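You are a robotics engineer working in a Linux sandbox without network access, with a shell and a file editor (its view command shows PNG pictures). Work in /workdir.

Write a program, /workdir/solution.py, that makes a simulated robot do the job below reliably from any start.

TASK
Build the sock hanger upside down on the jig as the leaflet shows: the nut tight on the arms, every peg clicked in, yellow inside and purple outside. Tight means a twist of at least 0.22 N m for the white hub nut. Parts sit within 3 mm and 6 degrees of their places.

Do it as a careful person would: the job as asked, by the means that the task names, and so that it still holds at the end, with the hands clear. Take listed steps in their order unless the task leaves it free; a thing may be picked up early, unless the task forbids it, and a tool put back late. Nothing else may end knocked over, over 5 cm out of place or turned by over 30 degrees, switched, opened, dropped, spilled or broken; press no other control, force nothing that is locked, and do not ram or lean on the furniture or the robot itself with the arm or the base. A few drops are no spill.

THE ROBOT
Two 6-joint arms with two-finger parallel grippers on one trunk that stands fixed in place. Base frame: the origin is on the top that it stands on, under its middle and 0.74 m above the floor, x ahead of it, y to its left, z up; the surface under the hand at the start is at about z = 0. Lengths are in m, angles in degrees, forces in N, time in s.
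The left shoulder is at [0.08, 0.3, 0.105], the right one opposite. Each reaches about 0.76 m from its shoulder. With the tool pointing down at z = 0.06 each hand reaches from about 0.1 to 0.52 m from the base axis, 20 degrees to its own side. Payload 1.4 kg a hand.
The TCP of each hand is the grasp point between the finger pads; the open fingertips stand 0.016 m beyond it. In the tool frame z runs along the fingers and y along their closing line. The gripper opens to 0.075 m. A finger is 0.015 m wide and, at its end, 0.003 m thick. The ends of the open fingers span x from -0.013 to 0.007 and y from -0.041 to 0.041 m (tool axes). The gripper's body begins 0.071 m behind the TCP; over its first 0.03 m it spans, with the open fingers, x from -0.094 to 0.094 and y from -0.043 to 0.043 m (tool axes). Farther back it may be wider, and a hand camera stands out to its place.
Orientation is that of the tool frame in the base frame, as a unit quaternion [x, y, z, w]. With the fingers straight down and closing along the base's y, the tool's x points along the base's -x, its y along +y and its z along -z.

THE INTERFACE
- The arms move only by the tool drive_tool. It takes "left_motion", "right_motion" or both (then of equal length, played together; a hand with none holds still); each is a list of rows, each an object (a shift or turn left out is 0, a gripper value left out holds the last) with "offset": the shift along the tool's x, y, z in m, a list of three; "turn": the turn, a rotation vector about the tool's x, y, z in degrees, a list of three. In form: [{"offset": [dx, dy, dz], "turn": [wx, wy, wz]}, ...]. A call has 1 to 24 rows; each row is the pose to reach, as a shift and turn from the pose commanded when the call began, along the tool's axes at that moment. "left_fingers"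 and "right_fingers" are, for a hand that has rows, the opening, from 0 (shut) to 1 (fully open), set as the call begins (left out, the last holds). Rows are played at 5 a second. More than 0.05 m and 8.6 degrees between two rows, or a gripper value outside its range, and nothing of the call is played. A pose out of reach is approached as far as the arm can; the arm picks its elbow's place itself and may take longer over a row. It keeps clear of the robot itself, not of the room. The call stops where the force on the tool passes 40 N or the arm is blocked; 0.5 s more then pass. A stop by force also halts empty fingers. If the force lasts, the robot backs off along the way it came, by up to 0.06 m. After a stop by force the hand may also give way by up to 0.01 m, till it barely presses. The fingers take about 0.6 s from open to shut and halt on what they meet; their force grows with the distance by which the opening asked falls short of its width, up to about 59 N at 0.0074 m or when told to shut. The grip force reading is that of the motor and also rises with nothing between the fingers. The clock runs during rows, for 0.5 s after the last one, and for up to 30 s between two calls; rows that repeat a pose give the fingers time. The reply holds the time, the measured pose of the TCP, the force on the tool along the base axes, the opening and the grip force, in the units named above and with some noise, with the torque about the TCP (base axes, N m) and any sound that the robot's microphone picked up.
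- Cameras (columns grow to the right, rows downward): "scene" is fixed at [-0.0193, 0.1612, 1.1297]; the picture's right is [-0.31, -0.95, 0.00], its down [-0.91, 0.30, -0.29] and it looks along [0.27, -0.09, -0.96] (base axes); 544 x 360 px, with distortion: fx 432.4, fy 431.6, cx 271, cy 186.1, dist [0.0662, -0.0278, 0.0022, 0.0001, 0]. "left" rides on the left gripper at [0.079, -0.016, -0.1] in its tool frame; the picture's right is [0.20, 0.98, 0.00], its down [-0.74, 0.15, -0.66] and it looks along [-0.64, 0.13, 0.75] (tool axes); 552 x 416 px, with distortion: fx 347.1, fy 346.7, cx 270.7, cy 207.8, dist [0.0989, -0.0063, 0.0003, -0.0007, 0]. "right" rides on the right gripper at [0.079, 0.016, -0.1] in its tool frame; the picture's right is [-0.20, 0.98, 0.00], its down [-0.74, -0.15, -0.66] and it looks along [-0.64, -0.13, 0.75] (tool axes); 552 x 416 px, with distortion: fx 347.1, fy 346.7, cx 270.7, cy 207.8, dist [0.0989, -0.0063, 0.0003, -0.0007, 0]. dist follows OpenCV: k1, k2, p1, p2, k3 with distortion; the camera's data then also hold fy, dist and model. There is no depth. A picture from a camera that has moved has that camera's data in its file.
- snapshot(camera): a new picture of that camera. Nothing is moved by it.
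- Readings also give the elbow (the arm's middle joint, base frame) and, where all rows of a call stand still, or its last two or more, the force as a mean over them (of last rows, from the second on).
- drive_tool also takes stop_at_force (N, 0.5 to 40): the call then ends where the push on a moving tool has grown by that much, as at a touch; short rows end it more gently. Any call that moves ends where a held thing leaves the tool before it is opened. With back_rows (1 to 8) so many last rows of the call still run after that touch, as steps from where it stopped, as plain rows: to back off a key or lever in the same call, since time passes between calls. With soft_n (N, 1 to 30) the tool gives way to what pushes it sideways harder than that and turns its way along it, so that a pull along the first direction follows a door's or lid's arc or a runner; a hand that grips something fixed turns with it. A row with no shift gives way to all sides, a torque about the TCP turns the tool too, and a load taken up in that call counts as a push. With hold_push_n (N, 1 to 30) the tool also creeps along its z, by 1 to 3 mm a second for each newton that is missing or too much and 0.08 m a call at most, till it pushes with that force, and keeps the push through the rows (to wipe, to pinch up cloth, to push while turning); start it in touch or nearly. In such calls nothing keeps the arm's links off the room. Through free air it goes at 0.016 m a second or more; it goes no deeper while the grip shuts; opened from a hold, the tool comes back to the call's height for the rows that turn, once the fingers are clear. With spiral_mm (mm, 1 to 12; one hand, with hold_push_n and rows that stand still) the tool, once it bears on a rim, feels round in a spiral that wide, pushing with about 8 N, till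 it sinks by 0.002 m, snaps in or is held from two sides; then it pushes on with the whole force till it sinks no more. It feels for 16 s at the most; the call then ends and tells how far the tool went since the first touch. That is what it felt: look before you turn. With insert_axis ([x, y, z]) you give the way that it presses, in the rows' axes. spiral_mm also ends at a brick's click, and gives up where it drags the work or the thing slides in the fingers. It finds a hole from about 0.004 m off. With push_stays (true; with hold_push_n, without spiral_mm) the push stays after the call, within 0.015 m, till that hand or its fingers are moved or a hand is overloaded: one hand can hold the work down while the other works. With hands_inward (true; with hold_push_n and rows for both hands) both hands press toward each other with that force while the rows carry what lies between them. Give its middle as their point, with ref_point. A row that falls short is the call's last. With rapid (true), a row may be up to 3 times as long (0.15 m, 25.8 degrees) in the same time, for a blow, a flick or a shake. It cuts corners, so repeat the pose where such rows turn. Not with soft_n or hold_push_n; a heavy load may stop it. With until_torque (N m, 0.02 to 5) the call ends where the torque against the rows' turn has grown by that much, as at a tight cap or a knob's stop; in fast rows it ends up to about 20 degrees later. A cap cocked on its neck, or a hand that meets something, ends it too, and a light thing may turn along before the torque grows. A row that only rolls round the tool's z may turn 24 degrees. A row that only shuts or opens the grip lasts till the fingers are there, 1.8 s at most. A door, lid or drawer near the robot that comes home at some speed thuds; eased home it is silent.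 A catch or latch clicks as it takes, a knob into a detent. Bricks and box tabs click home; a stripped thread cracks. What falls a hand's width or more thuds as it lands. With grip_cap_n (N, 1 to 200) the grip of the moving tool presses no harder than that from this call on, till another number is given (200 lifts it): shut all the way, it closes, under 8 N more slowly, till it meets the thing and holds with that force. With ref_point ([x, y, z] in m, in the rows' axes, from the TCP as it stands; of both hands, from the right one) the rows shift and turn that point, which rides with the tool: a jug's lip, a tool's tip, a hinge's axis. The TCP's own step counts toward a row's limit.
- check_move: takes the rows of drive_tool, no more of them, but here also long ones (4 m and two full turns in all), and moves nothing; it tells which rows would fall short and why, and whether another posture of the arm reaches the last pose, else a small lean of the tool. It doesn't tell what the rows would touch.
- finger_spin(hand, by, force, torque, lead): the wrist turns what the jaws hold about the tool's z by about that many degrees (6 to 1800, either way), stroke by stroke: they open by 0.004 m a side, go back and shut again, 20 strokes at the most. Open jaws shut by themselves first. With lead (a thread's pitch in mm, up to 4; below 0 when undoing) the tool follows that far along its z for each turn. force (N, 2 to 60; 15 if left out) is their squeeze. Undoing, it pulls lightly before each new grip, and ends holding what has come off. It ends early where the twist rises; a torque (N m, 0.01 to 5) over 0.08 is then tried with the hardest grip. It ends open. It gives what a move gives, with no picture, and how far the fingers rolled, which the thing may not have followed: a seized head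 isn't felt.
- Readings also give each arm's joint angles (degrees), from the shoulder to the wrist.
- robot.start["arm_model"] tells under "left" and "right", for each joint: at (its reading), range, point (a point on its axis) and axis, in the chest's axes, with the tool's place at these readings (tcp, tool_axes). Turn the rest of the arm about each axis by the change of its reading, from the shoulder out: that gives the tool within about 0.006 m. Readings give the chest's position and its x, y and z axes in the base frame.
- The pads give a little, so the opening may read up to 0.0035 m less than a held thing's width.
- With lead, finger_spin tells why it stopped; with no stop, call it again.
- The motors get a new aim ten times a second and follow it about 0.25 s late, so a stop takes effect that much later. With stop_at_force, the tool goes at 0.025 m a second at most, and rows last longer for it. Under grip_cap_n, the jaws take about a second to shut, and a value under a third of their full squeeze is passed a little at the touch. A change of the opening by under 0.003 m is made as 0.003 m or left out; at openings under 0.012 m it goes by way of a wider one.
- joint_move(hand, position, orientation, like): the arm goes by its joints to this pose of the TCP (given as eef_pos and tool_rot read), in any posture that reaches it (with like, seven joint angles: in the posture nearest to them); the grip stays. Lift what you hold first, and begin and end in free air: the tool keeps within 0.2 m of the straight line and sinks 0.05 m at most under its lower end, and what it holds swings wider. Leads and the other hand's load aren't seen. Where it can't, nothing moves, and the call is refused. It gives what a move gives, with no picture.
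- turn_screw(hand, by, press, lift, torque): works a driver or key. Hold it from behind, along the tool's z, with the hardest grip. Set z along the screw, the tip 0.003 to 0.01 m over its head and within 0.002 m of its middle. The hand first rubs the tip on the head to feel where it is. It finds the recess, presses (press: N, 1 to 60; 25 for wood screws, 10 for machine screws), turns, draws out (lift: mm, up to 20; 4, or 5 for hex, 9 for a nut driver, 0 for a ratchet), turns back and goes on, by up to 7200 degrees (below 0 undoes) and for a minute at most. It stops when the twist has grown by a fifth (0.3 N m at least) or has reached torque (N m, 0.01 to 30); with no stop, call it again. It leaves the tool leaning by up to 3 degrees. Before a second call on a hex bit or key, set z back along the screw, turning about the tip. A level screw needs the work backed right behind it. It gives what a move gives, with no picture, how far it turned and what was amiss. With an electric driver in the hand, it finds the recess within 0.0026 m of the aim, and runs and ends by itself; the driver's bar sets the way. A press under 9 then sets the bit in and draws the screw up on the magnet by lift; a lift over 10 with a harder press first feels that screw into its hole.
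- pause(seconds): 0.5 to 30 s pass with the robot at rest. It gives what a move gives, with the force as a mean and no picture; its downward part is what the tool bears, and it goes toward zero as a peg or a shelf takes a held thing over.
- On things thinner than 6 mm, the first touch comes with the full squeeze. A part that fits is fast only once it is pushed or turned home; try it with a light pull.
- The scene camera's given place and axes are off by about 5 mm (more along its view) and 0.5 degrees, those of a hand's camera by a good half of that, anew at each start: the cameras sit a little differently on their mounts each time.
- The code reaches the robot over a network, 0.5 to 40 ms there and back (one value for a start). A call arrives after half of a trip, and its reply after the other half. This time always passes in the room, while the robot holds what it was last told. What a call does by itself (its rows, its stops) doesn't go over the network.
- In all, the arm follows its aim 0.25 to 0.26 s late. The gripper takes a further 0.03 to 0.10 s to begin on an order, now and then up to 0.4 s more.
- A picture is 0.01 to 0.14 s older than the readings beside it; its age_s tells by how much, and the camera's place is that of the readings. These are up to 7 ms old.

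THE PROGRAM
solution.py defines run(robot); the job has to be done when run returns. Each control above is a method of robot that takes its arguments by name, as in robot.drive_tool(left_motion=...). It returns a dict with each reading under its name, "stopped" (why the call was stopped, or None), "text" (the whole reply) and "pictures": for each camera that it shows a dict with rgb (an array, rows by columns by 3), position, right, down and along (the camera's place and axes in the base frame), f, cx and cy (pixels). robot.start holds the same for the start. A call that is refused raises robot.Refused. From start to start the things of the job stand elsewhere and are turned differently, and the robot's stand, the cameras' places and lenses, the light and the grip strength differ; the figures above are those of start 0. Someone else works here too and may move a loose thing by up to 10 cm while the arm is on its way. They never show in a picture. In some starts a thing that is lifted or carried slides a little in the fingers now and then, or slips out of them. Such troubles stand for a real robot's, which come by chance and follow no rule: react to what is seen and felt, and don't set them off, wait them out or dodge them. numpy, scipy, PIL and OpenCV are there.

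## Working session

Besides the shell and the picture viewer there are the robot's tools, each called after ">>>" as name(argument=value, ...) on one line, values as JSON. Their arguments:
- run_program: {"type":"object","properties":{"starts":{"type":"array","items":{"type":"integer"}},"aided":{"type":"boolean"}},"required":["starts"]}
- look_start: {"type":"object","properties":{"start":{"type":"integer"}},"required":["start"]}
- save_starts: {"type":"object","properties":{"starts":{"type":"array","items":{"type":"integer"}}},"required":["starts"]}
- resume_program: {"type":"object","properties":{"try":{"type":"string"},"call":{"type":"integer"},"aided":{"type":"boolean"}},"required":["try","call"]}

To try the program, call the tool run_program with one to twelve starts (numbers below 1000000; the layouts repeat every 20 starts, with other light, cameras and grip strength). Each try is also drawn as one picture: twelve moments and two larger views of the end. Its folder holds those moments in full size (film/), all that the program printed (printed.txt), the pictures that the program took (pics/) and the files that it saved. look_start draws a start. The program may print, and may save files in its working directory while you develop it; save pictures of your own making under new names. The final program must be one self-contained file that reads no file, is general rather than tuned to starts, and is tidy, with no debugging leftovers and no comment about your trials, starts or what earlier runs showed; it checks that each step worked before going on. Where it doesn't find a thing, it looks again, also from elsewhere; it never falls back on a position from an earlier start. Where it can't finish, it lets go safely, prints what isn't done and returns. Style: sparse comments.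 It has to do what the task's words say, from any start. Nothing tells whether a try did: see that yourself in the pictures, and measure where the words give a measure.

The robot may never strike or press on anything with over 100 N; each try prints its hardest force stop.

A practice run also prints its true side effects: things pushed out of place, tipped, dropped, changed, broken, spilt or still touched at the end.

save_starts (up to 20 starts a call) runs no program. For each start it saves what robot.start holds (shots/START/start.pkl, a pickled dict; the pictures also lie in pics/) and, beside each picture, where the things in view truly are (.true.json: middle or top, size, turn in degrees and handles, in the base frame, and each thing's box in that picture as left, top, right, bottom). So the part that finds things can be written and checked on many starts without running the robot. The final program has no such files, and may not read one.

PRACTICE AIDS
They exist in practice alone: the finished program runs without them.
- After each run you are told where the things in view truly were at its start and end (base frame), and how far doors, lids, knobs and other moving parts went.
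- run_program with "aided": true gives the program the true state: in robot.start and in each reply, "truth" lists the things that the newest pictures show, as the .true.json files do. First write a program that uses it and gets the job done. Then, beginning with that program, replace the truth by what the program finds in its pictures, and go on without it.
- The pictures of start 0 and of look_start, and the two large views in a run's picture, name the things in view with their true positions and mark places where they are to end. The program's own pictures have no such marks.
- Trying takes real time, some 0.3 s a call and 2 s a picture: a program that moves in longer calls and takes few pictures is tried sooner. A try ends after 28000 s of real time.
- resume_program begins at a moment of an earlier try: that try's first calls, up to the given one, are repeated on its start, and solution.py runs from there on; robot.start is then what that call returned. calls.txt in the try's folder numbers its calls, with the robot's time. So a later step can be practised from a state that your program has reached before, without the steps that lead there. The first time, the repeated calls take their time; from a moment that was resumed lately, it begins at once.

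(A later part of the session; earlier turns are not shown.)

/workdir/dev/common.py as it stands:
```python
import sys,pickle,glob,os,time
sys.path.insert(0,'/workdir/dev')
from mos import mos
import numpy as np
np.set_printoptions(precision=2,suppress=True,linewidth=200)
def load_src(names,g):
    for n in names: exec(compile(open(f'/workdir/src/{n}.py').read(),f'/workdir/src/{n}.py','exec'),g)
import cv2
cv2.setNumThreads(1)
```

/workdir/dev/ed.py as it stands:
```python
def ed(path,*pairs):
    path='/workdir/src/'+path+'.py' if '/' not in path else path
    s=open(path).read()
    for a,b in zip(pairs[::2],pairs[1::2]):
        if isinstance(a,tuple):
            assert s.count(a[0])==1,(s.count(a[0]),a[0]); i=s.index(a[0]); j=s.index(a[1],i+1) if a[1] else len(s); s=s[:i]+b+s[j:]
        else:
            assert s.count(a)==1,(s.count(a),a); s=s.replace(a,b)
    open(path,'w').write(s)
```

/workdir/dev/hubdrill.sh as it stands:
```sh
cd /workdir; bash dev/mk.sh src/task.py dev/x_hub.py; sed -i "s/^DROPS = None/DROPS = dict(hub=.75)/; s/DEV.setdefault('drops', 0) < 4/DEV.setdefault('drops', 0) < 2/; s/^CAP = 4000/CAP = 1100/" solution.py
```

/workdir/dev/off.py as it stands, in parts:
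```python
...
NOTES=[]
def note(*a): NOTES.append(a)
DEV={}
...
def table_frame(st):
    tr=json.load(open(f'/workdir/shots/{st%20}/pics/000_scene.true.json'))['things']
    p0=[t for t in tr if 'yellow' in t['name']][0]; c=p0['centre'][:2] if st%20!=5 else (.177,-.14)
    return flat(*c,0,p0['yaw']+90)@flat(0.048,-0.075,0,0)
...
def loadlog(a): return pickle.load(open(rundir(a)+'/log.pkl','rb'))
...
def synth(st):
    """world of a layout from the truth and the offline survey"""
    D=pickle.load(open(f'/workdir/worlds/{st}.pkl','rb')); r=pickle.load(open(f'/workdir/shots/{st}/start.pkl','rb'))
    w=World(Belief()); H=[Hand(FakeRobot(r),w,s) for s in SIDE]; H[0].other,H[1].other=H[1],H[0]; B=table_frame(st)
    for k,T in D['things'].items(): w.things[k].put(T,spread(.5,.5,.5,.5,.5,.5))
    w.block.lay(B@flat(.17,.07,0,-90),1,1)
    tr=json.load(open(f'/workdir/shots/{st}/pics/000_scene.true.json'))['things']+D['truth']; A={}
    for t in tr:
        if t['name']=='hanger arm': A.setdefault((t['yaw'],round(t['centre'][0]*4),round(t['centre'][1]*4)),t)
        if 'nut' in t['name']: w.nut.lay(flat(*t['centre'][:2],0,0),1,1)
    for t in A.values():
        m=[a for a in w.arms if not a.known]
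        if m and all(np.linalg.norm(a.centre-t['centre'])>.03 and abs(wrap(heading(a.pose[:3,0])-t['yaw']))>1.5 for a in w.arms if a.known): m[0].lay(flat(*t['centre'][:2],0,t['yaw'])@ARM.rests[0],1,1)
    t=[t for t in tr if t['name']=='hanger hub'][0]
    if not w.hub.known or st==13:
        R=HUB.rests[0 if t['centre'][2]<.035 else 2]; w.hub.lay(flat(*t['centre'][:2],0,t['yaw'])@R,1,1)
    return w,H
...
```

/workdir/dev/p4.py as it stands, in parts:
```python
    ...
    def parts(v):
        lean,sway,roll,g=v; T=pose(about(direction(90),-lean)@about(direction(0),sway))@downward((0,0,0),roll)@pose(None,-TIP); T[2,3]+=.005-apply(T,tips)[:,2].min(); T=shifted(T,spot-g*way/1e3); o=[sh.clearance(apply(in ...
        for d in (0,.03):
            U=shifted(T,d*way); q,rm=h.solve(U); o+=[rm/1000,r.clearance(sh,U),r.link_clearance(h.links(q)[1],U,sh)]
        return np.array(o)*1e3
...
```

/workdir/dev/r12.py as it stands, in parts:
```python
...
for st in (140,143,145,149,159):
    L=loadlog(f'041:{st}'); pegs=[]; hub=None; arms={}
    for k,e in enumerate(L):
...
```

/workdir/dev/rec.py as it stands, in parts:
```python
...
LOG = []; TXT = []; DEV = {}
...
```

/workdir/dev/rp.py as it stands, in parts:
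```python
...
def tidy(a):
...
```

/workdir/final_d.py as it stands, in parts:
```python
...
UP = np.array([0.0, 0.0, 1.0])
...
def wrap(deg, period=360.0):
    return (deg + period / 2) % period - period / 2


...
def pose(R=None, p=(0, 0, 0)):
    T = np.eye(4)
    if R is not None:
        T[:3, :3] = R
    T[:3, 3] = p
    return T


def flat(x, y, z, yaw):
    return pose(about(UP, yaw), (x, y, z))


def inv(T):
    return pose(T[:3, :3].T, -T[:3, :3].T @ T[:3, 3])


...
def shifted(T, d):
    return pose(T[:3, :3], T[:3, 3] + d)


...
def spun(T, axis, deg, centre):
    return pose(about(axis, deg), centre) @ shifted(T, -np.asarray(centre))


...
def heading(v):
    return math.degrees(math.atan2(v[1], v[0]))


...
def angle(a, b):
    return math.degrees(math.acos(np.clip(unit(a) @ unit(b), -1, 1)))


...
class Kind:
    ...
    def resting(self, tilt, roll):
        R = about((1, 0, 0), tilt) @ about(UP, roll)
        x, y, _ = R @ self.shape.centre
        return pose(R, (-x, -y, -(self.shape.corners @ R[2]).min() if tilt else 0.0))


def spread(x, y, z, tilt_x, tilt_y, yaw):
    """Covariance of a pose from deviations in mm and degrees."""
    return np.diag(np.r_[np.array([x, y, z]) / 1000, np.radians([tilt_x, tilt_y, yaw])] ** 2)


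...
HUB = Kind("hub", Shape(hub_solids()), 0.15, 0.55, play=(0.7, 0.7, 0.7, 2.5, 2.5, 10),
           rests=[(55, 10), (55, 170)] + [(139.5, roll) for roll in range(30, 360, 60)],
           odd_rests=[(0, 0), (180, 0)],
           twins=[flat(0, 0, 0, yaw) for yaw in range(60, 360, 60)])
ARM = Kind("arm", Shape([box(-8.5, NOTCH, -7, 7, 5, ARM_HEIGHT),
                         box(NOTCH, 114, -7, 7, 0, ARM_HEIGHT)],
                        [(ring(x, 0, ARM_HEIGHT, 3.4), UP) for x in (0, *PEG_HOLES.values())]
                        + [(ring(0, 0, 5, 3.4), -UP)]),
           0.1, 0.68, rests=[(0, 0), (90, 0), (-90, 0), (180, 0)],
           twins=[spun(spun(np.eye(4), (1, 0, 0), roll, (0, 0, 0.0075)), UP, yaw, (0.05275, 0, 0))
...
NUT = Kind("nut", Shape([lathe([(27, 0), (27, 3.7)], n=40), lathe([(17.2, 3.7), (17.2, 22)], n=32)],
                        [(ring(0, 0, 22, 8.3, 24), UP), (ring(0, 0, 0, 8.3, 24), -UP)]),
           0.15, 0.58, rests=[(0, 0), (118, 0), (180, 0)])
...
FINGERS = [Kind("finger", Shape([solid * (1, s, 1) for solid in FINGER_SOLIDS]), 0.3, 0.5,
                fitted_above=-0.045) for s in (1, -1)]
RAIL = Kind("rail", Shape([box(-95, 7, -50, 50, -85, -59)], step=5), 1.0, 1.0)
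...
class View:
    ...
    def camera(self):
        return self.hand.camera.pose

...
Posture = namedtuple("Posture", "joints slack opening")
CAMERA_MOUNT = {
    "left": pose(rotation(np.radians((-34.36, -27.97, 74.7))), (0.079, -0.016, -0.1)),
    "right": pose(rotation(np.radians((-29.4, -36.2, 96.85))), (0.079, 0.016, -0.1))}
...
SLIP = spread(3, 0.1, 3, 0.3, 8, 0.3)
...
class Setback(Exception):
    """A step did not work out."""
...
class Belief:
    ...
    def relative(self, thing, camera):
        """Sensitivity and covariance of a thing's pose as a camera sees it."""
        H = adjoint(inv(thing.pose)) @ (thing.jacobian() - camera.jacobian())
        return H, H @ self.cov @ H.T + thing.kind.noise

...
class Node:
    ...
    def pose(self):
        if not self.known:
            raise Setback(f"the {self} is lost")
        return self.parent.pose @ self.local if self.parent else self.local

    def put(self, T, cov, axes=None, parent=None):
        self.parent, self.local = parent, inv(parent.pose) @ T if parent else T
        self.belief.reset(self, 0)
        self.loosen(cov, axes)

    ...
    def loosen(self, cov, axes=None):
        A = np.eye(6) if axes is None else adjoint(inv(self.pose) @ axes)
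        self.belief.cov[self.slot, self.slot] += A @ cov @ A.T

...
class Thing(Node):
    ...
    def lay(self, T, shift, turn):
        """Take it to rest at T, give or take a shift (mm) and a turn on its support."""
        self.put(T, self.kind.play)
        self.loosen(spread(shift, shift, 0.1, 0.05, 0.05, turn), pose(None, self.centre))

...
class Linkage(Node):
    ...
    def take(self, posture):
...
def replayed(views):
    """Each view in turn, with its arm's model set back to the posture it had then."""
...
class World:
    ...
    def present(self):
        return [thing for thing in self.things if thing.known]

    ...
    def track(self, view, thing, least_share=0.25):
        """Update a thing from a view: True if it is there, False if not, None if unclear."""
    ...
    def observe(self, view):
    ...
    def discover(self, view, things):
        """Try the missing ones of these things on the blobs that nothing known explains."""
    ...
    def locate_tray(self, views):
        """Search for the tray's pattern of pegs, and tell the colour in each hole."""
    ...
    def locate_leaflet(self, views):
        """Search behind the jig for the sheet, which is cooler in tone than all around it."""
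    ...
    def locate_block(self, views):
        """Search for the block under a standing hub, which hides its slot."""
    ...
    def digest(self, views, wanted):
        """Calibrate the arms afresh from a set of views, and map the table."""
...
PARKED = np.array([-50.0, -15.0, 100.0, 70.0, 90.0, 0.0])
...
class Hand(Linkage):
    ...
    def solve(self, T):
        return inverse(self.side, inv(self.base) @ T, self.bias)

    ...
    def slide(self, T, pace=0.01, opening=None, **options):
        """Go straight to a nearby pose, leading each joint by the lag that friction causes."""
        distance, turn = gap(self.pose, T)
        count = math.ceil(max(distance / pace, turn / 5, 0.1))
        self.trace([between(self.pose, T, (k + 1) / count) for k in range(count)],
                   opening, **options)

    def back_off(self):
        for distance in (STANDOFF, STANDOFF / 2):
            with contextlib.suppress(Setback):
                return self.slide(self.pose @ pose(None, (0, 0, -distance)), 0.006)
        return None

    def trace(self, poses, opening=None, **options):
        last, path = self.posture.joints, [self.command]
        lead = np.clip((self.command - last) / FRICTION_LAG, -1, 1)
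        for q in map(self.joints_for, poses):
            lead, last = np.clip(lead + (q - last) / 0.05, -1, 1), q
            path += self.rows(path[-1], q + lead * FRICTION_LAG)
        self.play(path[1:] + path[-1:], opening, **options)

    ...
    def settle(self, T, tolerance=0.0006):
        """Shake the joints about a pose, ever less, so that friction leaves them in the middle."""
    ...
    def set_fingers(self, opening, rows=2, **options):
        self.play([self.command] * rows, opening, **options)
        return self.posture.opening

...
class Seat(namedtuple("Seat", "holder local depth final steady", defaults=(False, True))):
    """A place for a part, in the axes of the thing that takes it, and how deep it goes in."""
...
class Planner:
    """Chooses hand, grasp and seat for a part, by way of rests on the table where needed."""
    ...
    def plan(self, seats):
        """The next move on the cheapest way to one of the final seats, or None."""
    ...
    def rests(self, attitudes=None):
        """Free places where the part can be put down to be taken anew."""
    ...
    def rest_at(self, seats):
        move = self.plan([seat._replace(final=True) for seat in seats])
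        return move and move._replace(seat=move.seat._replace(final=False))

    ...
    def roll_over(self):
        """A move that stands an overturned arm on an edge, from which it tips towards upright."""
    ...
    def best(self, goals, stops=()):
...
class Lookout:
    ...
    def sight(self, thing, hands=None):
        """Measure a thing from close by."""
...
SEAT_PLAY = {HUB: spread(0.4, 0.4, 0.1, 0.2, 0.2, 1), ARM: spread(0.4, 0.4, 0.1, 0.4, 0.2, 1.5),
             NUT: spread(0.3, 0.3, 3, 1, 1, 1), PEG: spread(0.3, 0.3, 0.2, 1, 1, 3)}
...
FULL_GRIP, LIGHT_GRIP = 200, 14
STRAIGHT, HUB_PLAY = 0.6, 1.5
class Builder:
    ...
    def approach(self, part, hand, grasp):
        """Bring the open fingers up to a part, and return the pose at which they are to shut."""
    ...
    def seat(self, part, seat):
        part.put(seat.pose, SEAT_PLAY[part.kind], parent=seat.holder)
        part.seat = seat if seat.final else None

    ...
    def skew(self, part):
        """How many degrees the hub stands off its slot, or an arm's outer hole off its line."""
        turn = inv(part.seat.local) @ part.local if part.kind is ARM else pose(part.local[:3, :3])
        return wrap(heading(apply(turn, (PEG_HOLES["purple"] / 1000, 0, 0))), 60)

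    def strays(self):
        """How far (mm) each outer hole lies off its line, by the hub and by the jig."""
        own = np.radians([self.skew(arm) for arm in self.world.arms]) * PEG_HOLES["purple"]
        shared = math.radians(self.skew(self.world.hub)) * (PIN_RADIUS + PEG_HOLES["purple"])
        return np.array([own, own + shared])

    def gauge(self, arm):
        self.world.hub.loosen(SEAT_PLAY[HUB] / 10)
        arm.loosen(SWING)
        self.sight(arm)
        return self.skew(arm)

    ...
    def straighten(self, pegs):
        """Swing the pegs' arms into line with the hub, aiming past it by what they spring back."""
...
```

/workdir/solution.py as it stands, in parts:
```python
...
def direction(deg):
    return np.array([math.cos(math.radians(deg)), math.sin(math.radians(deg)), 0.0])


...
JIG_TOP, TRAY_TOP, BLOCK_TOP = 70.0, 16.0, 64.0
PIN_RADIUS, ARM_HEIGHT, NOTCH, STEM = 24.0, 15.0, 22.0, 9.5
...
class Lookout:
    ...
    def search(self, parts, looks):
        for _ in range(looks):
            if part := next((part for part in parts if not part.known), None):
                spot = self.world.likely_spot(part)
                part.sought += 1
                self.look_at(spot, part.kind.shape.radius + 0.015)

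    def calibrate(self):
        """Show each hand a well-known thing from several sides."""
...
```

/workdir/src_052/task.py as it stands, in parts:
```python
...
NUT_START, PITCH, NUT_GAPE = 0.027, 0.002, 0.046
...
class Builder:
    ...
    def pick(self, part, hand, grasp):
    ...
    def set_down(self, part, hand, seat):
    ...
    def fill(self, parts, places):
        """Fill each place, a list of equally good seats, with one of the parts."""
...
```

View /workdir/v/a.png

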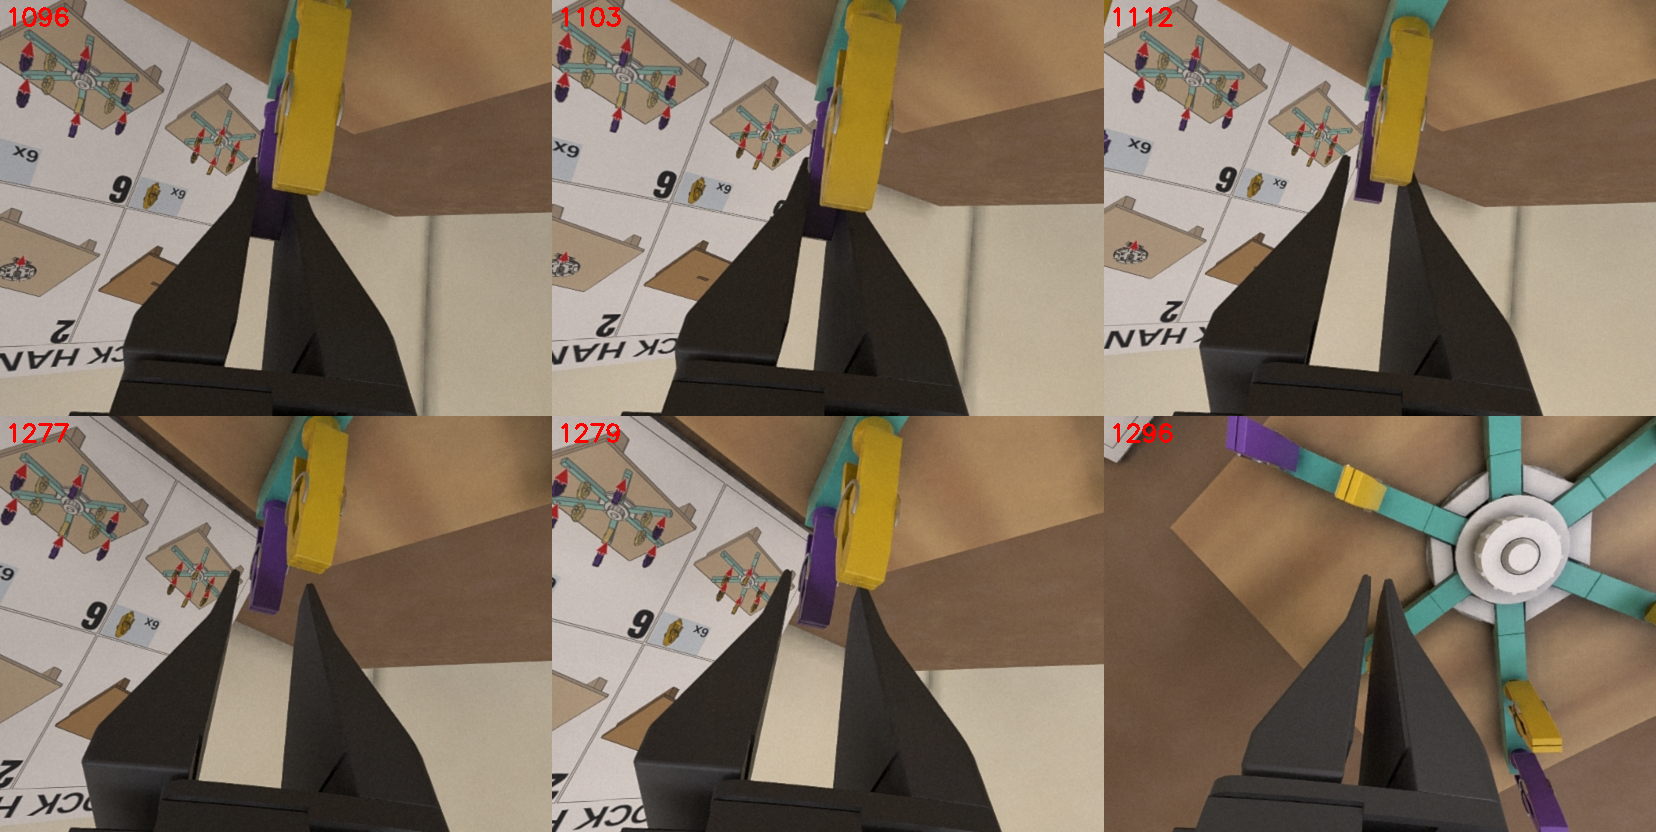

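```bash
cd /workdir/dev && cat > r23.py <<'E'
from off import *
for st in (140,143,145,149,159):
    L=loadlog(f'041:{st}'); pegs=[]; hub=None; arms={}
    for k,e in enumerate(L):
        tr=(e.get('r') or {}).get('truth') or []
        for t in tr:
            if t['name']=='hanger hub': hub=t
        for t in tr:
            if hub and 'peg' in t['name'] and abs(t['centre'][2]-.106)<.0015:
                d=np.subtract(t['centre'],hub['centre'])
                p=next((p for p in pegs if np.linalg.norm(p[0]-d)<.02),None)
                if not p: p=[d,t['name'][0],[],None]; pegs.append(p)
                p[3]=t
                if not p[2] or p[2][-1][0]!=t['yaw']: p[2].append((t['yaw'],k))
    S=next(e['state'] for e in L[::-1] if e.get('state'))['things']
    J=heading(S[0][:3,0]); JT=heading(table_frame(st)[:3,0])-90; off=wrap(J-JT,180)
    print(st,'off %.1f'%off)
    for d,c,ys,t in pegs:
        T=min((S[i] for i in range(10,22)),key=lambda T:np.linalg.norm(T[:2,3]-t['centre'][:2]))
        print('  ',c,' '.join(f'{wrap(y-JT,60):.0f}@{k}' for y,k in ys),'| est %.1f'%wrap(heading(T[:3,0])-J,60),end='')
    print()
E
python3 r23.py; cat ../src/motion.py | sed -n 95,358p
```

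```text
140 off -0.1
   y 0@572 1@603 0@1056 -1@1081 -2@1083 -1@1170 -2@1171 -1@1219 0@1240 | est -0.5   y 1@608 2@862 1@866 0@1056 -1@1126 -2@1151 -1@1153 -2@1173 -1@1177 -2@1194 -1@1219 0@1221 | est -0.9   y 1@639 0@1056 -1@1175 0@1219 1@1221 | est 0.5   y 0@671 1@736 0@794 1@803 0@828 1@862 0@863 1@894 0@895 -2@1056 -1@1057 -2@1058 -1@1170 -2@1172 -1@1219 0@1221 | est -0.2   y 3@703 2@1020 3@1023 2@1056 1@1152 2@1153 1@1175 2@1176 1@1195 0@1199 -1@1200 0@1202 1@1221 | est 0.9   y 2@741 1@794 2@797 1@950 0@1056 -1@1105 -2@1107 -1@1170 -2@1172 -1@1219 0@1220 1@1244 | est 0.0   p 2@867 1@900 0@1056 -1@1126 0@1221 | est 0.1   p 2@955 1@1056 -1@1105 0@1219 1@1220 | est 1.5
143 off -0.6
   y 0@572 1@607 0@978 -1@1001 -2@1004 -1@1070 0@1071 -1@1094 -2@1095 -1@1136 0@1156 | est -0.2   y 1@613 0@978 -1@1001 -2@1048 -1@1069 0@1070 1@1072 2@1074 1@1093 0@1094 -1@1114 0@1135 1@1155 | est 0.7   y 1@648 0@844 1@874 0@907 1@936 0@978 -1@980 -2@1001 -1@1070 0@1071 -1@1094 -2@1095 -1@1136 0@1156 | est -0.5   y 3@681 2@978 1@1001 2@1070 3@1071 2@1093 1@1095 0@1116 1@1136 2@1156 | est 1.1   y 1@715 0@850 1@874 0@906 -1@980 0@1070 -1@1095 0@1137 | est -0.9   y 1@748 0@978 -1@1002 -2@1026 -1@1070 0@1071 -1@1094 -2@1095 -1@1135 0@1156 | est -0.0   p 2@777 1@850 2@874 1@978 -2@1000 -1@1002 0@1070 -1@1094 0@1137 | est 0.4   p 1@920 | est -0.2   p 2@941 1@979 2@1070 1@1094 0@1113 -1@1114 -2@1116 -1@1135 0@1137 | est -0.1
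145 off -0.1
   y 1@620 2@648 1@695 2@736 1@864 2@929 1@1129 2@1245 3@1249 1@1268 0@1291 -1@1294 0@1314 1@1338 | est 1.1   y -1@653 0@803 -1@864 0@929 -1@1090 -2@1133 -1@1244 0@1246 -1@1268 -2@1270 -1@1316 0@1339 | est -0.6   y 2@700 3@995 2@1089 1@1133 2@1174 0@1175 -1@1177 0@1244 1@1246 0@1268 -1@1270 0@1314 1@1317 2@1339 | est 1.3   y 0@742 -1@929 -2@1129 -1@1244 0@1246 -1@1268 -2@1270 -1@1317 | est -0.6   y 0@777 1@929 0@1060 -1@1129 -3@1223 -2@1244 -1@1246 0@1247 1@1248 0@1268 -1@1270 -2@1271 -1@1314 0@1338 | est -0.5   y 3@810 2@864 3@929 2@1129 1@1199 0@1201 -1@1203 0@1244 1@1246 0@1268 -1@1270 0@1317 | est 0.6   p 0@870 1@995 0@1061 -1@1129 -2@1152 -1@1245 0@1249 -1@1268 -2@1269 -1@1338 | est -0.2   p 3@1002 2@1061 1@1131 2@1174 -1@1175 -2@1176 -1@1244 0@1246 -1@1268 -2@1270 -1@1314 0@1316 1@1339 | est 0.2   p 0@1073 -3@1307 -2@1317 | est -1.6
149 off -0.2
   y -0@1562 1@1646 2@1781 1@1938 2@1939 1@1979 -0@1981 -1@2029 -2@2030 -3@2031 -2@2048 -1@2050 -0@2051 1@2052 -1@2072 -2@2074 -1@2164 | est -1.2   y 1@1593 2@1752 3@1820 2@1844 3@1936 2@1938 1@1980 -0@1982 1@2048 2@2050 3@2052 1@2072 -0@2075 -1@2121 -2@2143 -1@2163 -0@2184 | est 0.2   y -1@1656 -0@1752 -1@1938 -0@1939 -1@1979 -2@1982 -1@2048 -0@2050 1@2052 -1@2072 -2@2074 -1@2164 -0@2185 | est -0.3   y 1@1688 2@1781 1@1815 2@1820 1@1844 2@1936 1@1938 -0@1981 -1@1983 -2@2002 -3@2004 -2@2048 -1@2050 -0@2051 -1@2072 -2@2074 -3@2075 -2@2163 -1@2165 | est -1.1   y 2@1721 3@1752 2@1979 1@1980 -0@1981 -1@1983 -0@2048 1@2050 2@2052 -0@2072 -1@2074 -0@2163 1@2184 | est 0.6   y 2@1757 3@1781 2@1850 3@1874 2@1879 3@1933 2@1938 3@1939 2@1979 1@1982 2@2048 3@2050 4@2052 2@2072 1@2074 -0@2076 -1@2096 -2@2098 -1@2163 -0@2165 | est 0.5   p 2@1878 1@1902 2@1933 1@1938 2@1945 1@1979 -0@1981 -1@2001 -3@2002 -4@2004 -3@2048 -2@2050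 -1@2051 -2@2072 -3@2074 -4@2075 -3@2139 -4@2140 -3@2163 -2@2165 | est -1.9   p 2@1943 1@1981 -0@1983 1@2048 2@2050 3@2052 -2@2072 -3@2076 -2@2077 -4@2096 -3@2163 -2@2184 | est -1.1
159 off -0.0
   y 2@635 3@669 4@700 3@729 4@818 2@936 1@1043 0@1134 -1@1137 0@1182 | est -0.0   y 3@675 4@700 3@787 4@818 5@847 3@936 2@1085 1@1087 2@1181 3@1206 | est 2.7   y 2@705 3@728 2@729 3@819 2@847 0@936 -1@1109 0@1181 1@1206 | est 0.5   y 2@735 3@819 2@847 0@936 1@1181 | est 0.8   y 2@764 3@818 1@936 0@1064 -1@1066 0@1181 1@1203 | est 0.7   y 1@793 2@794 0@936 -1@966 -2@1044 -1@1181 | est -0.8   p 3@920 1@1038 0@1044 | est 0.0   p -1@941 -2@1044 -1@1181 0@1182 | est 0.2   p 0@972 -2@1044 -1@1181 0@1206 | est -0.5
    def pose_clearance(self, T, opening=None, loaded=True):
        q, room = self.hand.solve(T)
        return self.arm_clearance(q, opening, loaded, T) if room > 1 else -1.0

    def arm_clearance(self, q, opening=None, loaded=True, T=None):
        shape, load = self.hand.shape(opening), self.hand.load
        tool, links = self.hand.links(q)
        tool = tool if T is None else T
        least = self.clearance(shape, tool)
        if load and loaded:
            least = min(least, self.clearance(load.kind.shape, tool @ load.local))
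        return least if least < -0.005 else min(least, self.link_clearance(links, tool))

    def route(self, start, goal):
        """Waypoints in joint space; the way may be as tight as its ends only near to them."""
        ends = np.array([start, goal])
        tight = np.array([self.arm_clearance(q) for q in ends]) - 0.001

        def passable(a, b, margin=0.012):
            count = math.ceil(span(b - a) / 0.012) + 1
            order = np.argsort(np.arange(1, count + 1) * 0.618034 % 1) + 0.5
            return all(self.arm_clearance(q)
                       >= min(margin, (tight + 0.2 * (span(q - ends) - 0.03).clip(0)).min())
                       for q in a + np.outer(order / count, b - a))

        if passable(start, goal):
            return [goal]
        return self._hop(ends, passable) or self._burrow(ends, passable)

    def _hop(self, ends, passable):
        """The shortest way through a roadmap whose edges are checked as they are needed."""
        nodes = np.array([*ends, *(q for end in ends for q in self._detours(end, 42)
                                   if passable(q, q))])
        lengths, checked = span(nodes[:, None] - nodes) + 0.05, set()
        for _ in range(600):
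            cost, before = dijkstra(lengths, indices=1, return_predecessors=True)
            if np.isinf(cost[0]):
                break
            path = [0]
            while path[-1] != 1:
                path.append(before[path[-1]])
            for a, b in zip(path, path[1:]):
                if (a, b) not in checked and not passable(nodes[a], nodes[b]):
                    lengths[a, b] = lengths[b, a] = 0
                    break
                checked.add((a, b))
            else:
                return list(nodes[path[1:]])
        return None

    def _burrow(self, ends, passable):
        """A way through narrows, from random trees of short steps that grow until they meet."""
        trees = [[[end]] for end in ends]
        aims = [q for end in ends for q in self._detours(end, 900)]
        for aim in self.hand.world.rng.permutation(aims):
            reached = []
            for tree in trees:
                path = tree[span([branch[-1] for branch in tree] - aim).argmin()]
                for q in np.linspace(path[-1], aim, int(span(aim - path[-1]) / 0.02) + 2)[1:]:
                    if not passable(path[-1], q, 0.006):
                        break
                    tree.append(path := [*path, q])
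                else:
                    reached.append(path)
            if len(reached) == 2:
                return reached[0][1:] + reached[1][-2::-1]
        raise Setback("no clear way")

    def _detours(self, q, count):
        hand, rng = self.hand, self.hand.world.rng
        tool = hand.links(q)[0]
        out = direction(-SIDE[hand.side] * q[0])
        poses = [shifted(tool, d * way) for d in (0.02, 0.05, 0.1) for way in (UP, -tool[:3, 2])]
        poses += [shifted(tool, (0.04 + yaw % 60 / 700) * direction(yaw) + z * UP)
                  for yaw in range(0, 360, 30) for z in (0.01, 0.1)]
        for k in range(count):
            size = rng.uniform(0.2, 1) * (k < 30 or k % 2)
            T = spun(tool, np.cross(out, UP), size * rng.uniform(-10, 45), tool[:3, 3])
            T = spun(T, UP, rng.normal(0, 40) * (k > 30), tool[:3, 3])
            poses.append(shifted(T, size * 0.17 * UP + rng.normal(0, 0.04, 3) * (1, 1, size)))
        joints, room = hand.solve(np.array(poses))
        tucked = [(q[0], *arm, 90, roll) for arm in ((-10, 100, 65), (5, 80, 60), (0, 75, 40))
                  for roll in (q[5], 0)]
        return [*np.array(tucked), *joints[room > 2]][:count]


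class Hand(Linkage):
    """Drives one arm to true poses."""

    def __init__(self, robot, world, side):
        super().__init__(world.belief, side)
        self.robot, self.world = robot, world
        self.reply, self.sounds = robot.start, ""
        self.read(robot.start)
        self.command = self.posture.joints

    def shape(self, opening=None):
        opening = self.posture.opening if opening is None else opening
        return hand_shape(self.side, math.ceil(opening * 500) * 2)

    def solve(self, T):
        return inverse(self.side, inv(self.base) @ T, self.bias)

    def joints_for(self, T):
        q, room = self.solve(T)
        if room < 0:
            raise Setback("out of reach")
        return q + self.bias - self.bias_at(q)

    def call(self, control, **arguments):
        try:
            self.reply = getattr(self.robot, control)(**arguments)
        except self.robot.Refused as refusal:
            raise Setback(str(refusal)) from refusal
        self.read(self.reply)
        self.sounds += str(self.reply.get("heard", ""))
        return self.reply

    def play(self, path, opening=None, **options):
        """Play joint positions as rows."""
        if opening is not None:
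            options[f"{self.side}_fingers"] = float(np.clip(opening / WIDE_OPEN, 0, 1))
        for first in range(0, len(path), 24):
            back = inv(forward(self.side, self.command))
            moves = [back @ forward(self.side, q) for q in path[first:first + 24]]
            options[f"{self.side}_motion"] = [
                {"offset": move[:3, 3].tolist(), "turn": np.degrees(rotvec(move[:3, :3])).tolist()}
                for move in moves]
            reply = self.call("drive_tool", **options)
            self.command = path[first:first + 24][-1]
            short = next((key for key in reply if "reach" in key), None)
            trouble = reply["stopped"] or short
            note("play", self, trouble)  # DEV
            if short:
                self.relax()
            elif trouble:
                self.command = self.posture.joints
            if self.load and self.posture.opening < 0.002:
                trouble = f"the {self.load} slipped out"
                self.world.lose(self.load)
                self.load = None
            if trouble:
                raise Setback(trouble)

    def rows(self, start, goal):
        for count in itertools.count(1):
            path = np.linspace(start, goal, count + 1)
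            poses = [forward(self.side, q) for q in path]
            if not any(differ(A, B, 0.035, 7.5) for A, B in zip(poses, poses[1:])):
                return list(path[1:])

    def resync(self):
        """Command the pose outright; rows are relative, so their small errors add up."""
        T = forward(self.side, self.command)
        with contextlib.suppress(Setback):
            self.call("joint_move", hand=self.side, position=T[:3, 3].tolist(),
                      orientation=Rotation.from_matrix(T[:3, :3]).as_quat().tolist(),
                      like=list(self.reply[f"{self.side}_joint angles"]))

    def relax(self):
        """Command the pose that the hand has, until it no longer presses on anything."""
        for _ in range(5):
            self.command = self.posture.joints
            self.resync()
            self.call("pause", seconds=0.5)
            note("relax", self.thrust())  # DEV
            if self.thrust() < 3:
                break

    def thrust(self):
        force = self.reply.get(f"{self.side}_mean force", self.reply[f"{self.side}_ft_force"])
        return np.linalg.norm(force)

    def travel(self, goal, opening=None):
        """Go to a pose or to joint angles by a way that touches nothing."""
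        if goal is not PARKED:
            self.other.park()
        goal = self.joints_for(goal) if np.ndim(goal) == 2 else np.array(goal, float)
        if opening is not None and abs(opening - self.posture.opening) > 0.002:
            self.free_fingers(opening)
        path = [self.command]
        for q in Room(self).route(self.posture.joints, goal):
            path += [*self.rows(path[-1], q), q]
        self.play(path[1:])
        self.resync()

    def free_fingers(self, opening):
        """Set the opening, after drawing back as far as it takes to have room for that."""
        room, widths = Room(self), np.linspace(self.posture.opening, opening, 3)[1:]
        for rise in (0.0, 0.03, 0.06, 0.1):
            for T in (self.pose @ flat(0, 0, -rise, 0), shifted(self.pose, rise * UP)):
                if all(room.pose_clearance(T, width) > 0.005 for width in widths):
                    if rise:
                        self.travel(T)
                    return self.set_fingers(opening, 1)
        self.park()
        return self.set_fingers(opening, 1)

    def park(self):
        if abs(self.posture.joints - PARKED).max() > 3:
            self.travel(PARKED)

    def slide(self, T, pace=0.01, opening=None, **options):
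        """Go straight to a nearby pose, leading each joint by the lag that friction causes."""
        distance, turn = gap(self.pose, T)
        count = math.ceil(max(distance / pace, turn / 5, 0.1))
        self.trace([between(self.pose, T, (k + 1) / count) for k in range(count)],
                   opening, **options)

    def back_off(self):
        for distance in (STANDOFF, STANDOFF / 2):
            with contextlib.suppress(Setback):
                return self.slide(self.pose @ pose(None, (0, 0, -distance)), 0.006)
        return None

    def trace(self, poses, opening=None, **options):
        last, path = self.posture.joints, [self.command]
        lead = np.clip((self.command - last) / FRICTION_LAG, -1, 1)
        for q in map(self.joints_for, poses):
            lead, last = np.clip(lead + (q - last) / 0.05, -1, 1), q
            path += self.rows(path[-1], q + lead * FRICTION_LAG)
        self.play(path[1:] + path[-1:], opening, **options)

    def strain(self, q, point, force):
        """How far the command has to lie beyond q for the soft joints to push at a point."""
        _, points, axes = chain(self.side, q + self.bias)
        J = twists(apply(self.base, points) - point, axes @ self.base[:3, :3].T)
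        return COMPLIANCE * np.degrees(J[:3].T @ force)

    def push(self, poses, point, forces, shake=False, **options):
        """Go through the poses, or stay at one, pressing straight down with each force in turn."""
        path, point = [self.command], apply(inv(self.pose), point)
        for k, T in enumerate(np.broadcast_to(poses, (len(forces), 4, 4))):
            q = self.joints_for(T) + shake * SHAKE[min(k, len(SHAKE) - 1)]
            path += self.rows(path[-1], q + self.strain(q, apply(T, point), -forces[k] * UP))
        self.play(path[1:], **options)

    def settle(self, T, tolerance=0.0006):
        """Shake the joints about a pose, ever less, so that friction leaves them in the middle."""
        for attempt in range(4):
            q = self.joints_for(T)
            if attempt:
                self.command = q + np.clip((self.posture.joints - q) / 2, -0.3, 0.3)
            self.play(self.rows(self.command, q) + list(q + SHAKE * (1 + attempt / 5)))
            note("settle", (T - self.pose)[:3, 3] * 1000)  # DEV
            if np.linalg.norm((T - self.pose)[:3, 3] * (1, 1, 0.15)) < tolerance:
                break

    def sees(self, T, pts):
        """Which points the camera would have in view, past the hand and its load, from T."""
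        pts, eye = apply(inv(T), pts), self.camera.local[:3, 3]
        x, y, z = apply(inv(self.camera.local), pts).T
        shown = (abs(x) < 0.7 * z) & (abs(y) < 0.53 * z)
        for thing in filter(None, (*self.parts, self.load)):
            back = inv(thing.local)
            shown &= ~thing.kind.shape.blocks(apply(back, eye), apply(back, pts))
        return shown

    def set_fingers(self, opening, rows=2, **options):
        self.play([self.command] * rows, opening, **options)
        return self.posture.opening

    def picture(self):
        return View(self.robot.snapshot(camera=self.side)["pictures"][self.side], self)
```

```bash
cd /workdir/dev; tail -n +15 /tmp/r22.txt; cat > e26.py <<'E'
from ed import ed
ed('world',
'''        self.parent.local = spun(flat(0.002, 0, 0, 0), (0, 1, 0), -0.9, self.foot + 0.064 * UP)
        self.camera.parent, self.camera.local = self, CAMERA_MOUNT[side]
''','''        self.camera.parent = self
''',
'''        self.errors = np.zeros((4, 6))
        self.errors[0, 1:3], self.errors[2, 0] = 0.25, 0.09
        self.errors[1] = 0, 0.05, 0, 0.5, 1.27, 0
        self.parts = [Thing(belief, kind, "black") for kind in (*FINGERS, RAIL)]
        self.posture = self.load = self.other = None
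        self.doubt()
''','''        self.parts = [Thing(belief, kind, "black") for kind in (*FINGERS, RAIL)]
        self.posture = self.load = self.other = None
        self.forget()

    def forget(self):
        """Go back to what is usual for such an arm."""
        self.parent.local = spun(flat(0.002, 0, 0, 0), (0, 1, 0), -0.9, self.foot + 0.064 * UP)
        self.camera.local = CAMERA_MOUNT[self.side]
        self.errors = np.zeros((4, 6))
        self.errors[0, 1:3], self.errors[2, 0] = 0.25, 0.09
        self.errors[1] = 0, 0.05, 0, 0.5, 1.27, 0
        self.doubt()
''',
('    def digest(self, views, wanted):',None),
'''    def digest(self, views, wanted):
        """Calibrate the arms afresh and map the table; return the hands that saw the jig."""
        for hand in {view.hand for view in views}:
            hand.doubt()
        for thing in self.present():
            if thing in wanted:
                thing.forget()
                self.traces[thing.colour] *= 0
            elif not thing.parent:
                thing.lay(thing.pose, 4, 1.5)
        witnesses = set()
        for view in replayed(views):
            if view.posture.opening > 0.03:
                for finger in view.hand.parts[:2]:
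                    self.track(view, finger)
            self.observe(view)
            self.discover(view, wanted)
            if self.jig.seen_in is view:
                witnesses.add(view.hand)
        return witnesses

    def chart(self, views):
        self.digest(views, [*self.arms, self.jig, self.block])
        self.locate_tray(views)
        if self.jig.known:
            self.locate_leaflet(views)
        self.digest(views, [*self.arms, self.hub, self.nut])
        if self.hub.known and self.hub.pose[2, 2] > 0.9 and not self.block.known:
            self.locate_block(views)
        return self.digest(views, [])

    def survey(self, views):
        """Chart the table until both arms agree on it; one false match can lead an arm astray."""
        hands = {view.hand for view in views}
        for attempt in range(4):
            if attempt:
                views = self.rng.permutation(views)
                for node in (*self.things, *hands):
                    node.forget()
            if (self.chart(sorted(views, key=lambda view: view.hand.side)) == hands
                    and all(abs(hand.errors[0, :3]).max() < 2 for hand in hands)):
                return True
            note("astray")  # DEV
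        return False
''')
ed('look','''            world.survey(sorted(views, key=lambda view: view.hand.side))
            DEV.pop('fits', None)  # DEV
            if world.jig.known and world.tray.known and world.leaflet.known:
                return
            views = views[:2]
        raise Setback("the jig, the tray or the leaflet was not found")
''','''            agreed = world.survey(views)
            DEV.pop('fits', None)  # DEV
            found = world.jig.known and world.tray.known and world.leaflet.known
            if agreed and found:
                break
            views = views[:2]
        if not found:
            raise Setback("the jig, the tray or the leaflet was not found")
''')
ed('plan',('    def roll_over(self):','    def best('),'''    def roll_over(self):
        """A move that stands an overturned part on an edge, from which it tips towards upright."""
        kind, (_, sideways, upright) = self.part.kind, self.part.pose[2, :3]
        if kind is ARM and upright < 3 * abs(sideways):
            tilts = (33, -33) if upright > -0.3 else (123, -123)
            attitudes = [ARM.resting(tilt, 0) for tilt in tilts]
        elif kind is NUT and upright < 0.3:
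            roll = 90 - heading(self.part.pose[2, :3])
            attitudes = ([NUT.resting(50, roll)] if upright > -0.8 else
                         [NUT.resting(115, roll) for roll in range(0, 360, 30)])
        else:
            return None
        move = self.rest_at(self.rests([shifted(T, 0.006 * UP) for T in attitudes]))
        if move is None:
            return self.rest_at(self.rests())
        return move._replace(seat=move.seat._replace(local=shifted(move.seat.local, -0.006 * UP)))

''')
ed('task',
'SWING = spread(0.1, 0.1, 0, 0, 0, 1.2)\n','SWING, TWIST = spread(0.1, 0.1, 0, 0, 0, 1.2), spread(0, 0, 0, 0, 0, 2.5)\n',
'STRAIGHT, HUB_PLAY = 0.6, 1.5','STRAIGHT, HUB_PLAY, TWISTED = 0.6, 1.5, 3.0',
'''        """How many degrees the hub stands off its slot, or an arm's outer hole off its line."""''',
'''        """How many degrees a part is turned in its seat; an arm is judged by its outer hole."""''',
('    def steer(self, peg, hub_skew, arm_skew):','    def straighten('),
'''    @contextlib.contextmanager
    def holding(self, peg):
        """Hold a mounted peg lightly for a while; gives the hand and its pose."""
        move = Planner(self.hands, peg).plan([Seat(peg, np.eye(4), 0.0, True)])
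        if move is None:
            raise Setback(f"a {peg} can't be reached")
        hand, grasp = move.hand, move.grasp
        aim = self.approach(peg, hand, grasp)
        try:
            hand.slide(aim, 0.005)
            hand.settle(aim, 0.001)
            hand.set_fingers(0.0, rows=4, grip_cap_n=LIGHT_GRIP)
            yield hand, aim
        finally:
            self.world.hub.loosen(SEAT_PLAY[HUB])
            peg.loosen(TWIST)
            hand.set_fingers(grasp.opening)
            hand.back_off()

    def steer(self, peg, hub_skew, arm_skew):
        """Take an outer peg and swing it until the hub and its arm stand at these angles."""
        hub, arm = self.world.hub, peg.parent
        with self.holding(peg) as (hand, aim):
            goal = spun(aim, UP, arm_skew - self.skew(arm), arm.pose[:3, 3])
            goal = spun(goal, UP, hub_skew - self.skew(hub), hub.pose[:3, 3])
            way = arm.pose[:3, 1] * np.sign(arm.pose[:3, 1] @ (goal - aim)[:3, 3])
            for _ in range(8):
                left = way @ (goal - hand.pose)[:3, 3]
                if left < 0.0002:
                    break
                aim = pose(goal[:3, :3], aim[:3, 3] + way * np.clip(left, 0.001, 0.0025))
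                hand.trace([aim])
            hand.slide(hand.pose)

    def untwist(self, peg):
        """Measure a peg that may stand twisted in its hole, and turn it into line with its arm."""
        for _ in range(3):
            doubt = math.degrees(math.sqrt(self.world.belief.relative(peg, peg.parent)[1][5, 5]))
            if abs(self.skew(peg)) + 1.5 * doubt < TWISTED:
                break
            peg.loosen(TWIST / 4)
            seen = self.sight(peg)
            note("twist", peg, doubt, seen, self.skew(peg))  # DEV
            if abs(self.skew(peg)) < TWISTED:
                break
            with contextlib.suppress(Setback), self.holding(peg) as (hand, aim):
                hand.slide(spun(aim, UP, -self.skew(peg), peg.pose[:3, 3]))
                self.seat(peg, peg.seat)
            self.gauge(peg.parent)

''',
'''                self.gauge(peg.parent)
            note("strays"''','''                self.gauge(peg.parent)
            for peg in self.world.pegs:
                self.untwist(peg)
            note("strays"''',
'''            faults += ["arm out of line"] * sum(abs(self.strays()).max(0) > 3)
''','''            faults += ["arm out of line"] * sum(abs(self.strays()).max(0) > 3)
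            faults += [f"{peg} twisted" for peg in self.world.pegs
                       if peg.seat and abs(self.skew(peg)) > 6]
''',
'''            seen = self.sight(peg)
            note("twist", peg, doubt, seen, self.skew(peg))''','''            self.sight(peg)
            note("twist", peg, doubt, self.skew(peg))''')
E
python3 e26.py
cat > r24.py <<'E'
from rp import *
import time
for seed in (0,1):
    t0=time.time(); w,H,PIC,view=tidy('052:190'); ns=sorted(PIC); w.rng=np.random.default_rng(seed)
    views=[view(n,.075 if n<=0 else .004) for n in ns[:24]]
    if seed: views=list(w.rng.permutation(views))
    ok=w.survey(views); print(ok,sum(n[0]=='astray' for n in NOTES),[h.errors[0] for h in H],w.jig.pose[:3,3],[str(t) for t in w.things if not t.known],time.time()-t0,flush=True); NOTES.clear()
E
(python3 r24.py > /tmp/r24.txt 2>&1 &)
cat > r25.py <<'E'
from off import *
import time
for st,xy in ((0,(.39,.33)),(0,(.56,.11)),(6,(.25,-.25)),(1,(.3,-.1))):
  for tilt in (180,118):
    w,H=synth(st)
    for a in w.arms: a.forget()
    w.hub.put(w.jig.pose@flat(0,0,.07,0),SEAT_PLAY[HUB],parent=w.jig)
    for h in H: h.take(Posture(np.array(PARKED,float),np.zeros(6),.004))
    w.nut.lay(flat(*xy,0,np.random.uniform(0,360))@NUT.resting(tilt,17),1,1); t0=time.time()
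    m=Planner(H,w.nut).roll_over()
    if not m: print(st,xy,tilt,None,round(time.time()-t0)); continue
    lean=lambda T:round(angle(T[:3,2],-UP))
    s=f'{st} {xy} {tilt} {m.hand.side} w{m.grasp.width} to {angle(m.seat.pose[:3,2],UP):.0f} {m.seat.pose[:3,3].round(2)} leans {lean(w.nut.pose@m.grasp.tool)} {lean(m.seat.pose@m.grasp.tool)} y {(m.seat.pose@m.grasp.tool)[2,1]:.2f} {time.time()-t0:.0f}s'
    h=m.hand; h.take(Posture(h.solve(shifted(w.nut.pose@m.grasp.tool,.012*UP))[0],np.zeros(6),m.grasp.width)); w.nut.put(h.pose@inv(m.grasp.tool),SLIP,parent=h); h.load=w.nut; t0=time.time()
    m=Planner(H,w.nut).roll_over(); print(s,'| held',m and (round(angle(m.seat.pose[:3,2],UP)),lean(m.seat.pose@m.grasp.tool),round((m.seat.pose@m.grasp.tool)[2,1],2)),round(time.time()-t0),flush=True)
E
/usr/bin/time -f %MkB timeout 280 python3 r25.py; cat /tmp/r24.txt
```

```text
047:168 | + + + +33 n45 j-0.4,0.5,0.2 | +46 + + + n76 j-0.4,-0.5,0.4 32s
047:171 | +44 +44 + + +42 n31 j0.9,0.4,-0.5 | +34 +37 + +39 +31 + n68 j-0.9,0.6,0.2 27s
034:125 | +24 +32 -28 -30 +29 +31 n26 j0.0,0.0,0.2 | + + + + n53 j-0.2,-0.1,0.3 30s
034:127 | +33 + +34 +27 + +31 n38 j-0.2,0.9,-0.4 | +40 + + + n69 j-0.3,0.4,0.3 28s
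034:132 | +26 -17 -29 -31 + +30 n66 j0.4,0.1,0.3 | +54 + + n80 j0.4,0.3,0.4 30s
041:159 | +41 +40 + +35 + +39 n30 j-0.3,0.7,-0.3 | +37 +40 +39 + +33 + n56 j-0.1,0.3,-0.0 39sbash: /usr/bin/time: No such file or directory
```

```bash
cd /workdir/dev && timeout 200 python3 r25.py; cat /tmp/r24.txt
```

```text
0 (0.39, 0.33) 180 left w0.054 to 115 [0.27 0.29 0.03] leans 45 20 y 0.00 3s | held (115, 20, np.float64(0.0)) 3
0 (0.39, 0.33) 118 left w0.054 to 50 [0.56 0.33 0.02] leans 28 40 y 0.03 0s | held (50, 40, np.float64(0.03)) 0
0 (0.56, 0.11) 180 None 2
0 (0.56, 0.11) 118 None 1
6 (0.25, -0.25) 180 right w0.054 to 115 [0.35 0.16 0.1 ] leans 30 35 y -0.00 1s | held (115, 35, np.float64(-0.0)) 1
6 (0.25, -0.25) 118 right w0.054 to 50 [0.35 0.16 0.09] leans 28 40 y 0.03 0s | held (50, 40, np.float64(0.03)) 0
1 (0.3, -0.1) 180 right w0.054 to 115 [ 0.16 -0.11  0.03] leans 45 20 y 0.00 2s | held (115, 20, np.float64(0.0)) 2
1 (0.3, -0.1) 118 right w0.054 to 50 [ 0.02 -0.12  0.02] leans 28 40 y -0.03 0s | held (50, 40, np.float64(-0.03)) 0
```

```bash
cd /workdir/dev && cat /tmp/r24.txt; cat > x_nut.py <<'E'


def _truth(name, at):
    for e in LOG[::-1]:
        ts = [t for t in (e.get('r') or {}).get('truth') or [] if name in t['name'] and np.linalg.norm(t['centre'] - at) < .025]
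        if ts: return min(ts, key=lambda t: np.linalg.norm(t['centre'] - at))
    return dict(tilt=-1, yaw=999)


def _drill(self):
    world, out = self.world, []
    nut = world.nut
    self.lookout.survey(); self.lookout.calibrate()
    self.fill([world.hub], [[Seat(world.jig, flat(0, 0, JIG_TOP / 1000, yaw - 0.7), 0.058, True) for yaw in (0, 180)]])
    far = max(range(0, 360, 60), key=lambda yaw: (world.hub.pose[:3, :3] @ direction(yaw))[0])
    arm = min((a for a in world.arms if a.known), key=lambda a: min(abs(np.linalg.norm(a.centre - h.foot) - .33) for h in self.hands))
    self.fill([arm], [[Seat(world.hub, flat(*direction(far) * PIN_RADIUS / 1000, far), 0.009, True)]])
    for n in range(4):
        try:
            self.lookout.search([nut], 8); self.sight(nut)
            t0 = angle(nut.pose[:3, 2], UP)
            out.append(f"{t0:.0f}({_truth('nut', nut.centre)['tilt']})")
            if t0 > 160: break
            for _ in range(2):
                pl = Planner(self.hands, nut)
                move = pl.rest_at(pl.rests([shifted(NUT.resting(83 if t0 < 20 else 165, r), 0.006 * UP) for r in range(0, 360, 15)]))
                move = move and move._replace(seat=move.seat._replace(local=shifted(move.seat.local, -0.006 * UP)))
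                if not move: raise Setback('no move')
                note('move', nut, move)
                if pl.held:
                    self.set_down(nut, move.hand, move.seat); break
                self.pick(nut, move.hand, move.grasp)
        except Setback as s:
            note('setback', s); out.append('x')
    print(*out, len(LOG))
    self.fill([nut], [[Seat(world.hub, flat(0, 0, NUT_START, yaw), 0.014, True) for yaw in range(0, 360, 15)]])
    print('nut on', len(LOG))
    peg = next(p for p in world.pegs[6:] if p.known and p.seen_in)
    self.fill([peg], [[Seat(arm, flat(.102, 0, ARM_HEIGHT / 1000, yaw + 8), STEM / 1000, True) for yaw in (0, 180)]])
    tw = lambda: wrap(_truth('peg', peg.centre)['yaw'] - _truth('arm', arm.centre)['yaw'], 180)
    a = tw(), self.skew(peg)
    peg.seat = peg.seat._replace(local=peg.seat.local @ flat(0, 0, 0, -8)); self.seat(peg, peg.seat)
    self.untwist(peg); self.sight(peg)
    print('twist %.0f est %.1f' % a, '> %.0f est %.1f' % (tw(), self.skew(peg)))
Builder.build = _drill
Builder.undone = lambda s: ['drill']
E
cd ..; dev/mk.sh src/task.py dev/x_nut.py; grep -n "CAP" solution.py | head; sed -i 's/CAP = 4000/CAP = 1100/; s/\(CAP[^0-9]*\)4000/\11100/' solution.py; grep -n "CAP" solution.py | head -3; sleep 20; cat /tmp/r24.txt
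```

```text
2939:CAP = 4000
2963:            if r.get('clock', 0) > LOG[0]['r']['clock'] + CAP or time.process_time() > 900: raise KeyboardInterrupt('dev cap')
2939:CAP = 1100
2963:            if r.get('clock', 0) > LOG[0]['r']['clock'] + CAP or time.process_time() > 900: raise KeyboardInterrupt('dev cap')
True 1 [array([-0.832,  0.088, -0.512,  1.979, -2.498,  3.968]), array([ 0.044,  0.118,  0.181,  2.491, -0.578,  0.965])] [0.394 0.153 0.   ] [] 85.17818880081177
```

```bash
cd /workdir && sed -i 's/CAP = 1100/CAP = 1300/' solution.py; sleep 15; cat /tmp/r24.txt; pkill -f r24.py
```

```text
True 1 [array([-0.832,  0.088, -0.512,  1.979, -2.498,  3.968]), array([ 0.044,  0.118,  0.181,  2.491, -0.578,  0.965])] [0.394 0.153 0.   ] [] 85.17818880081177
```

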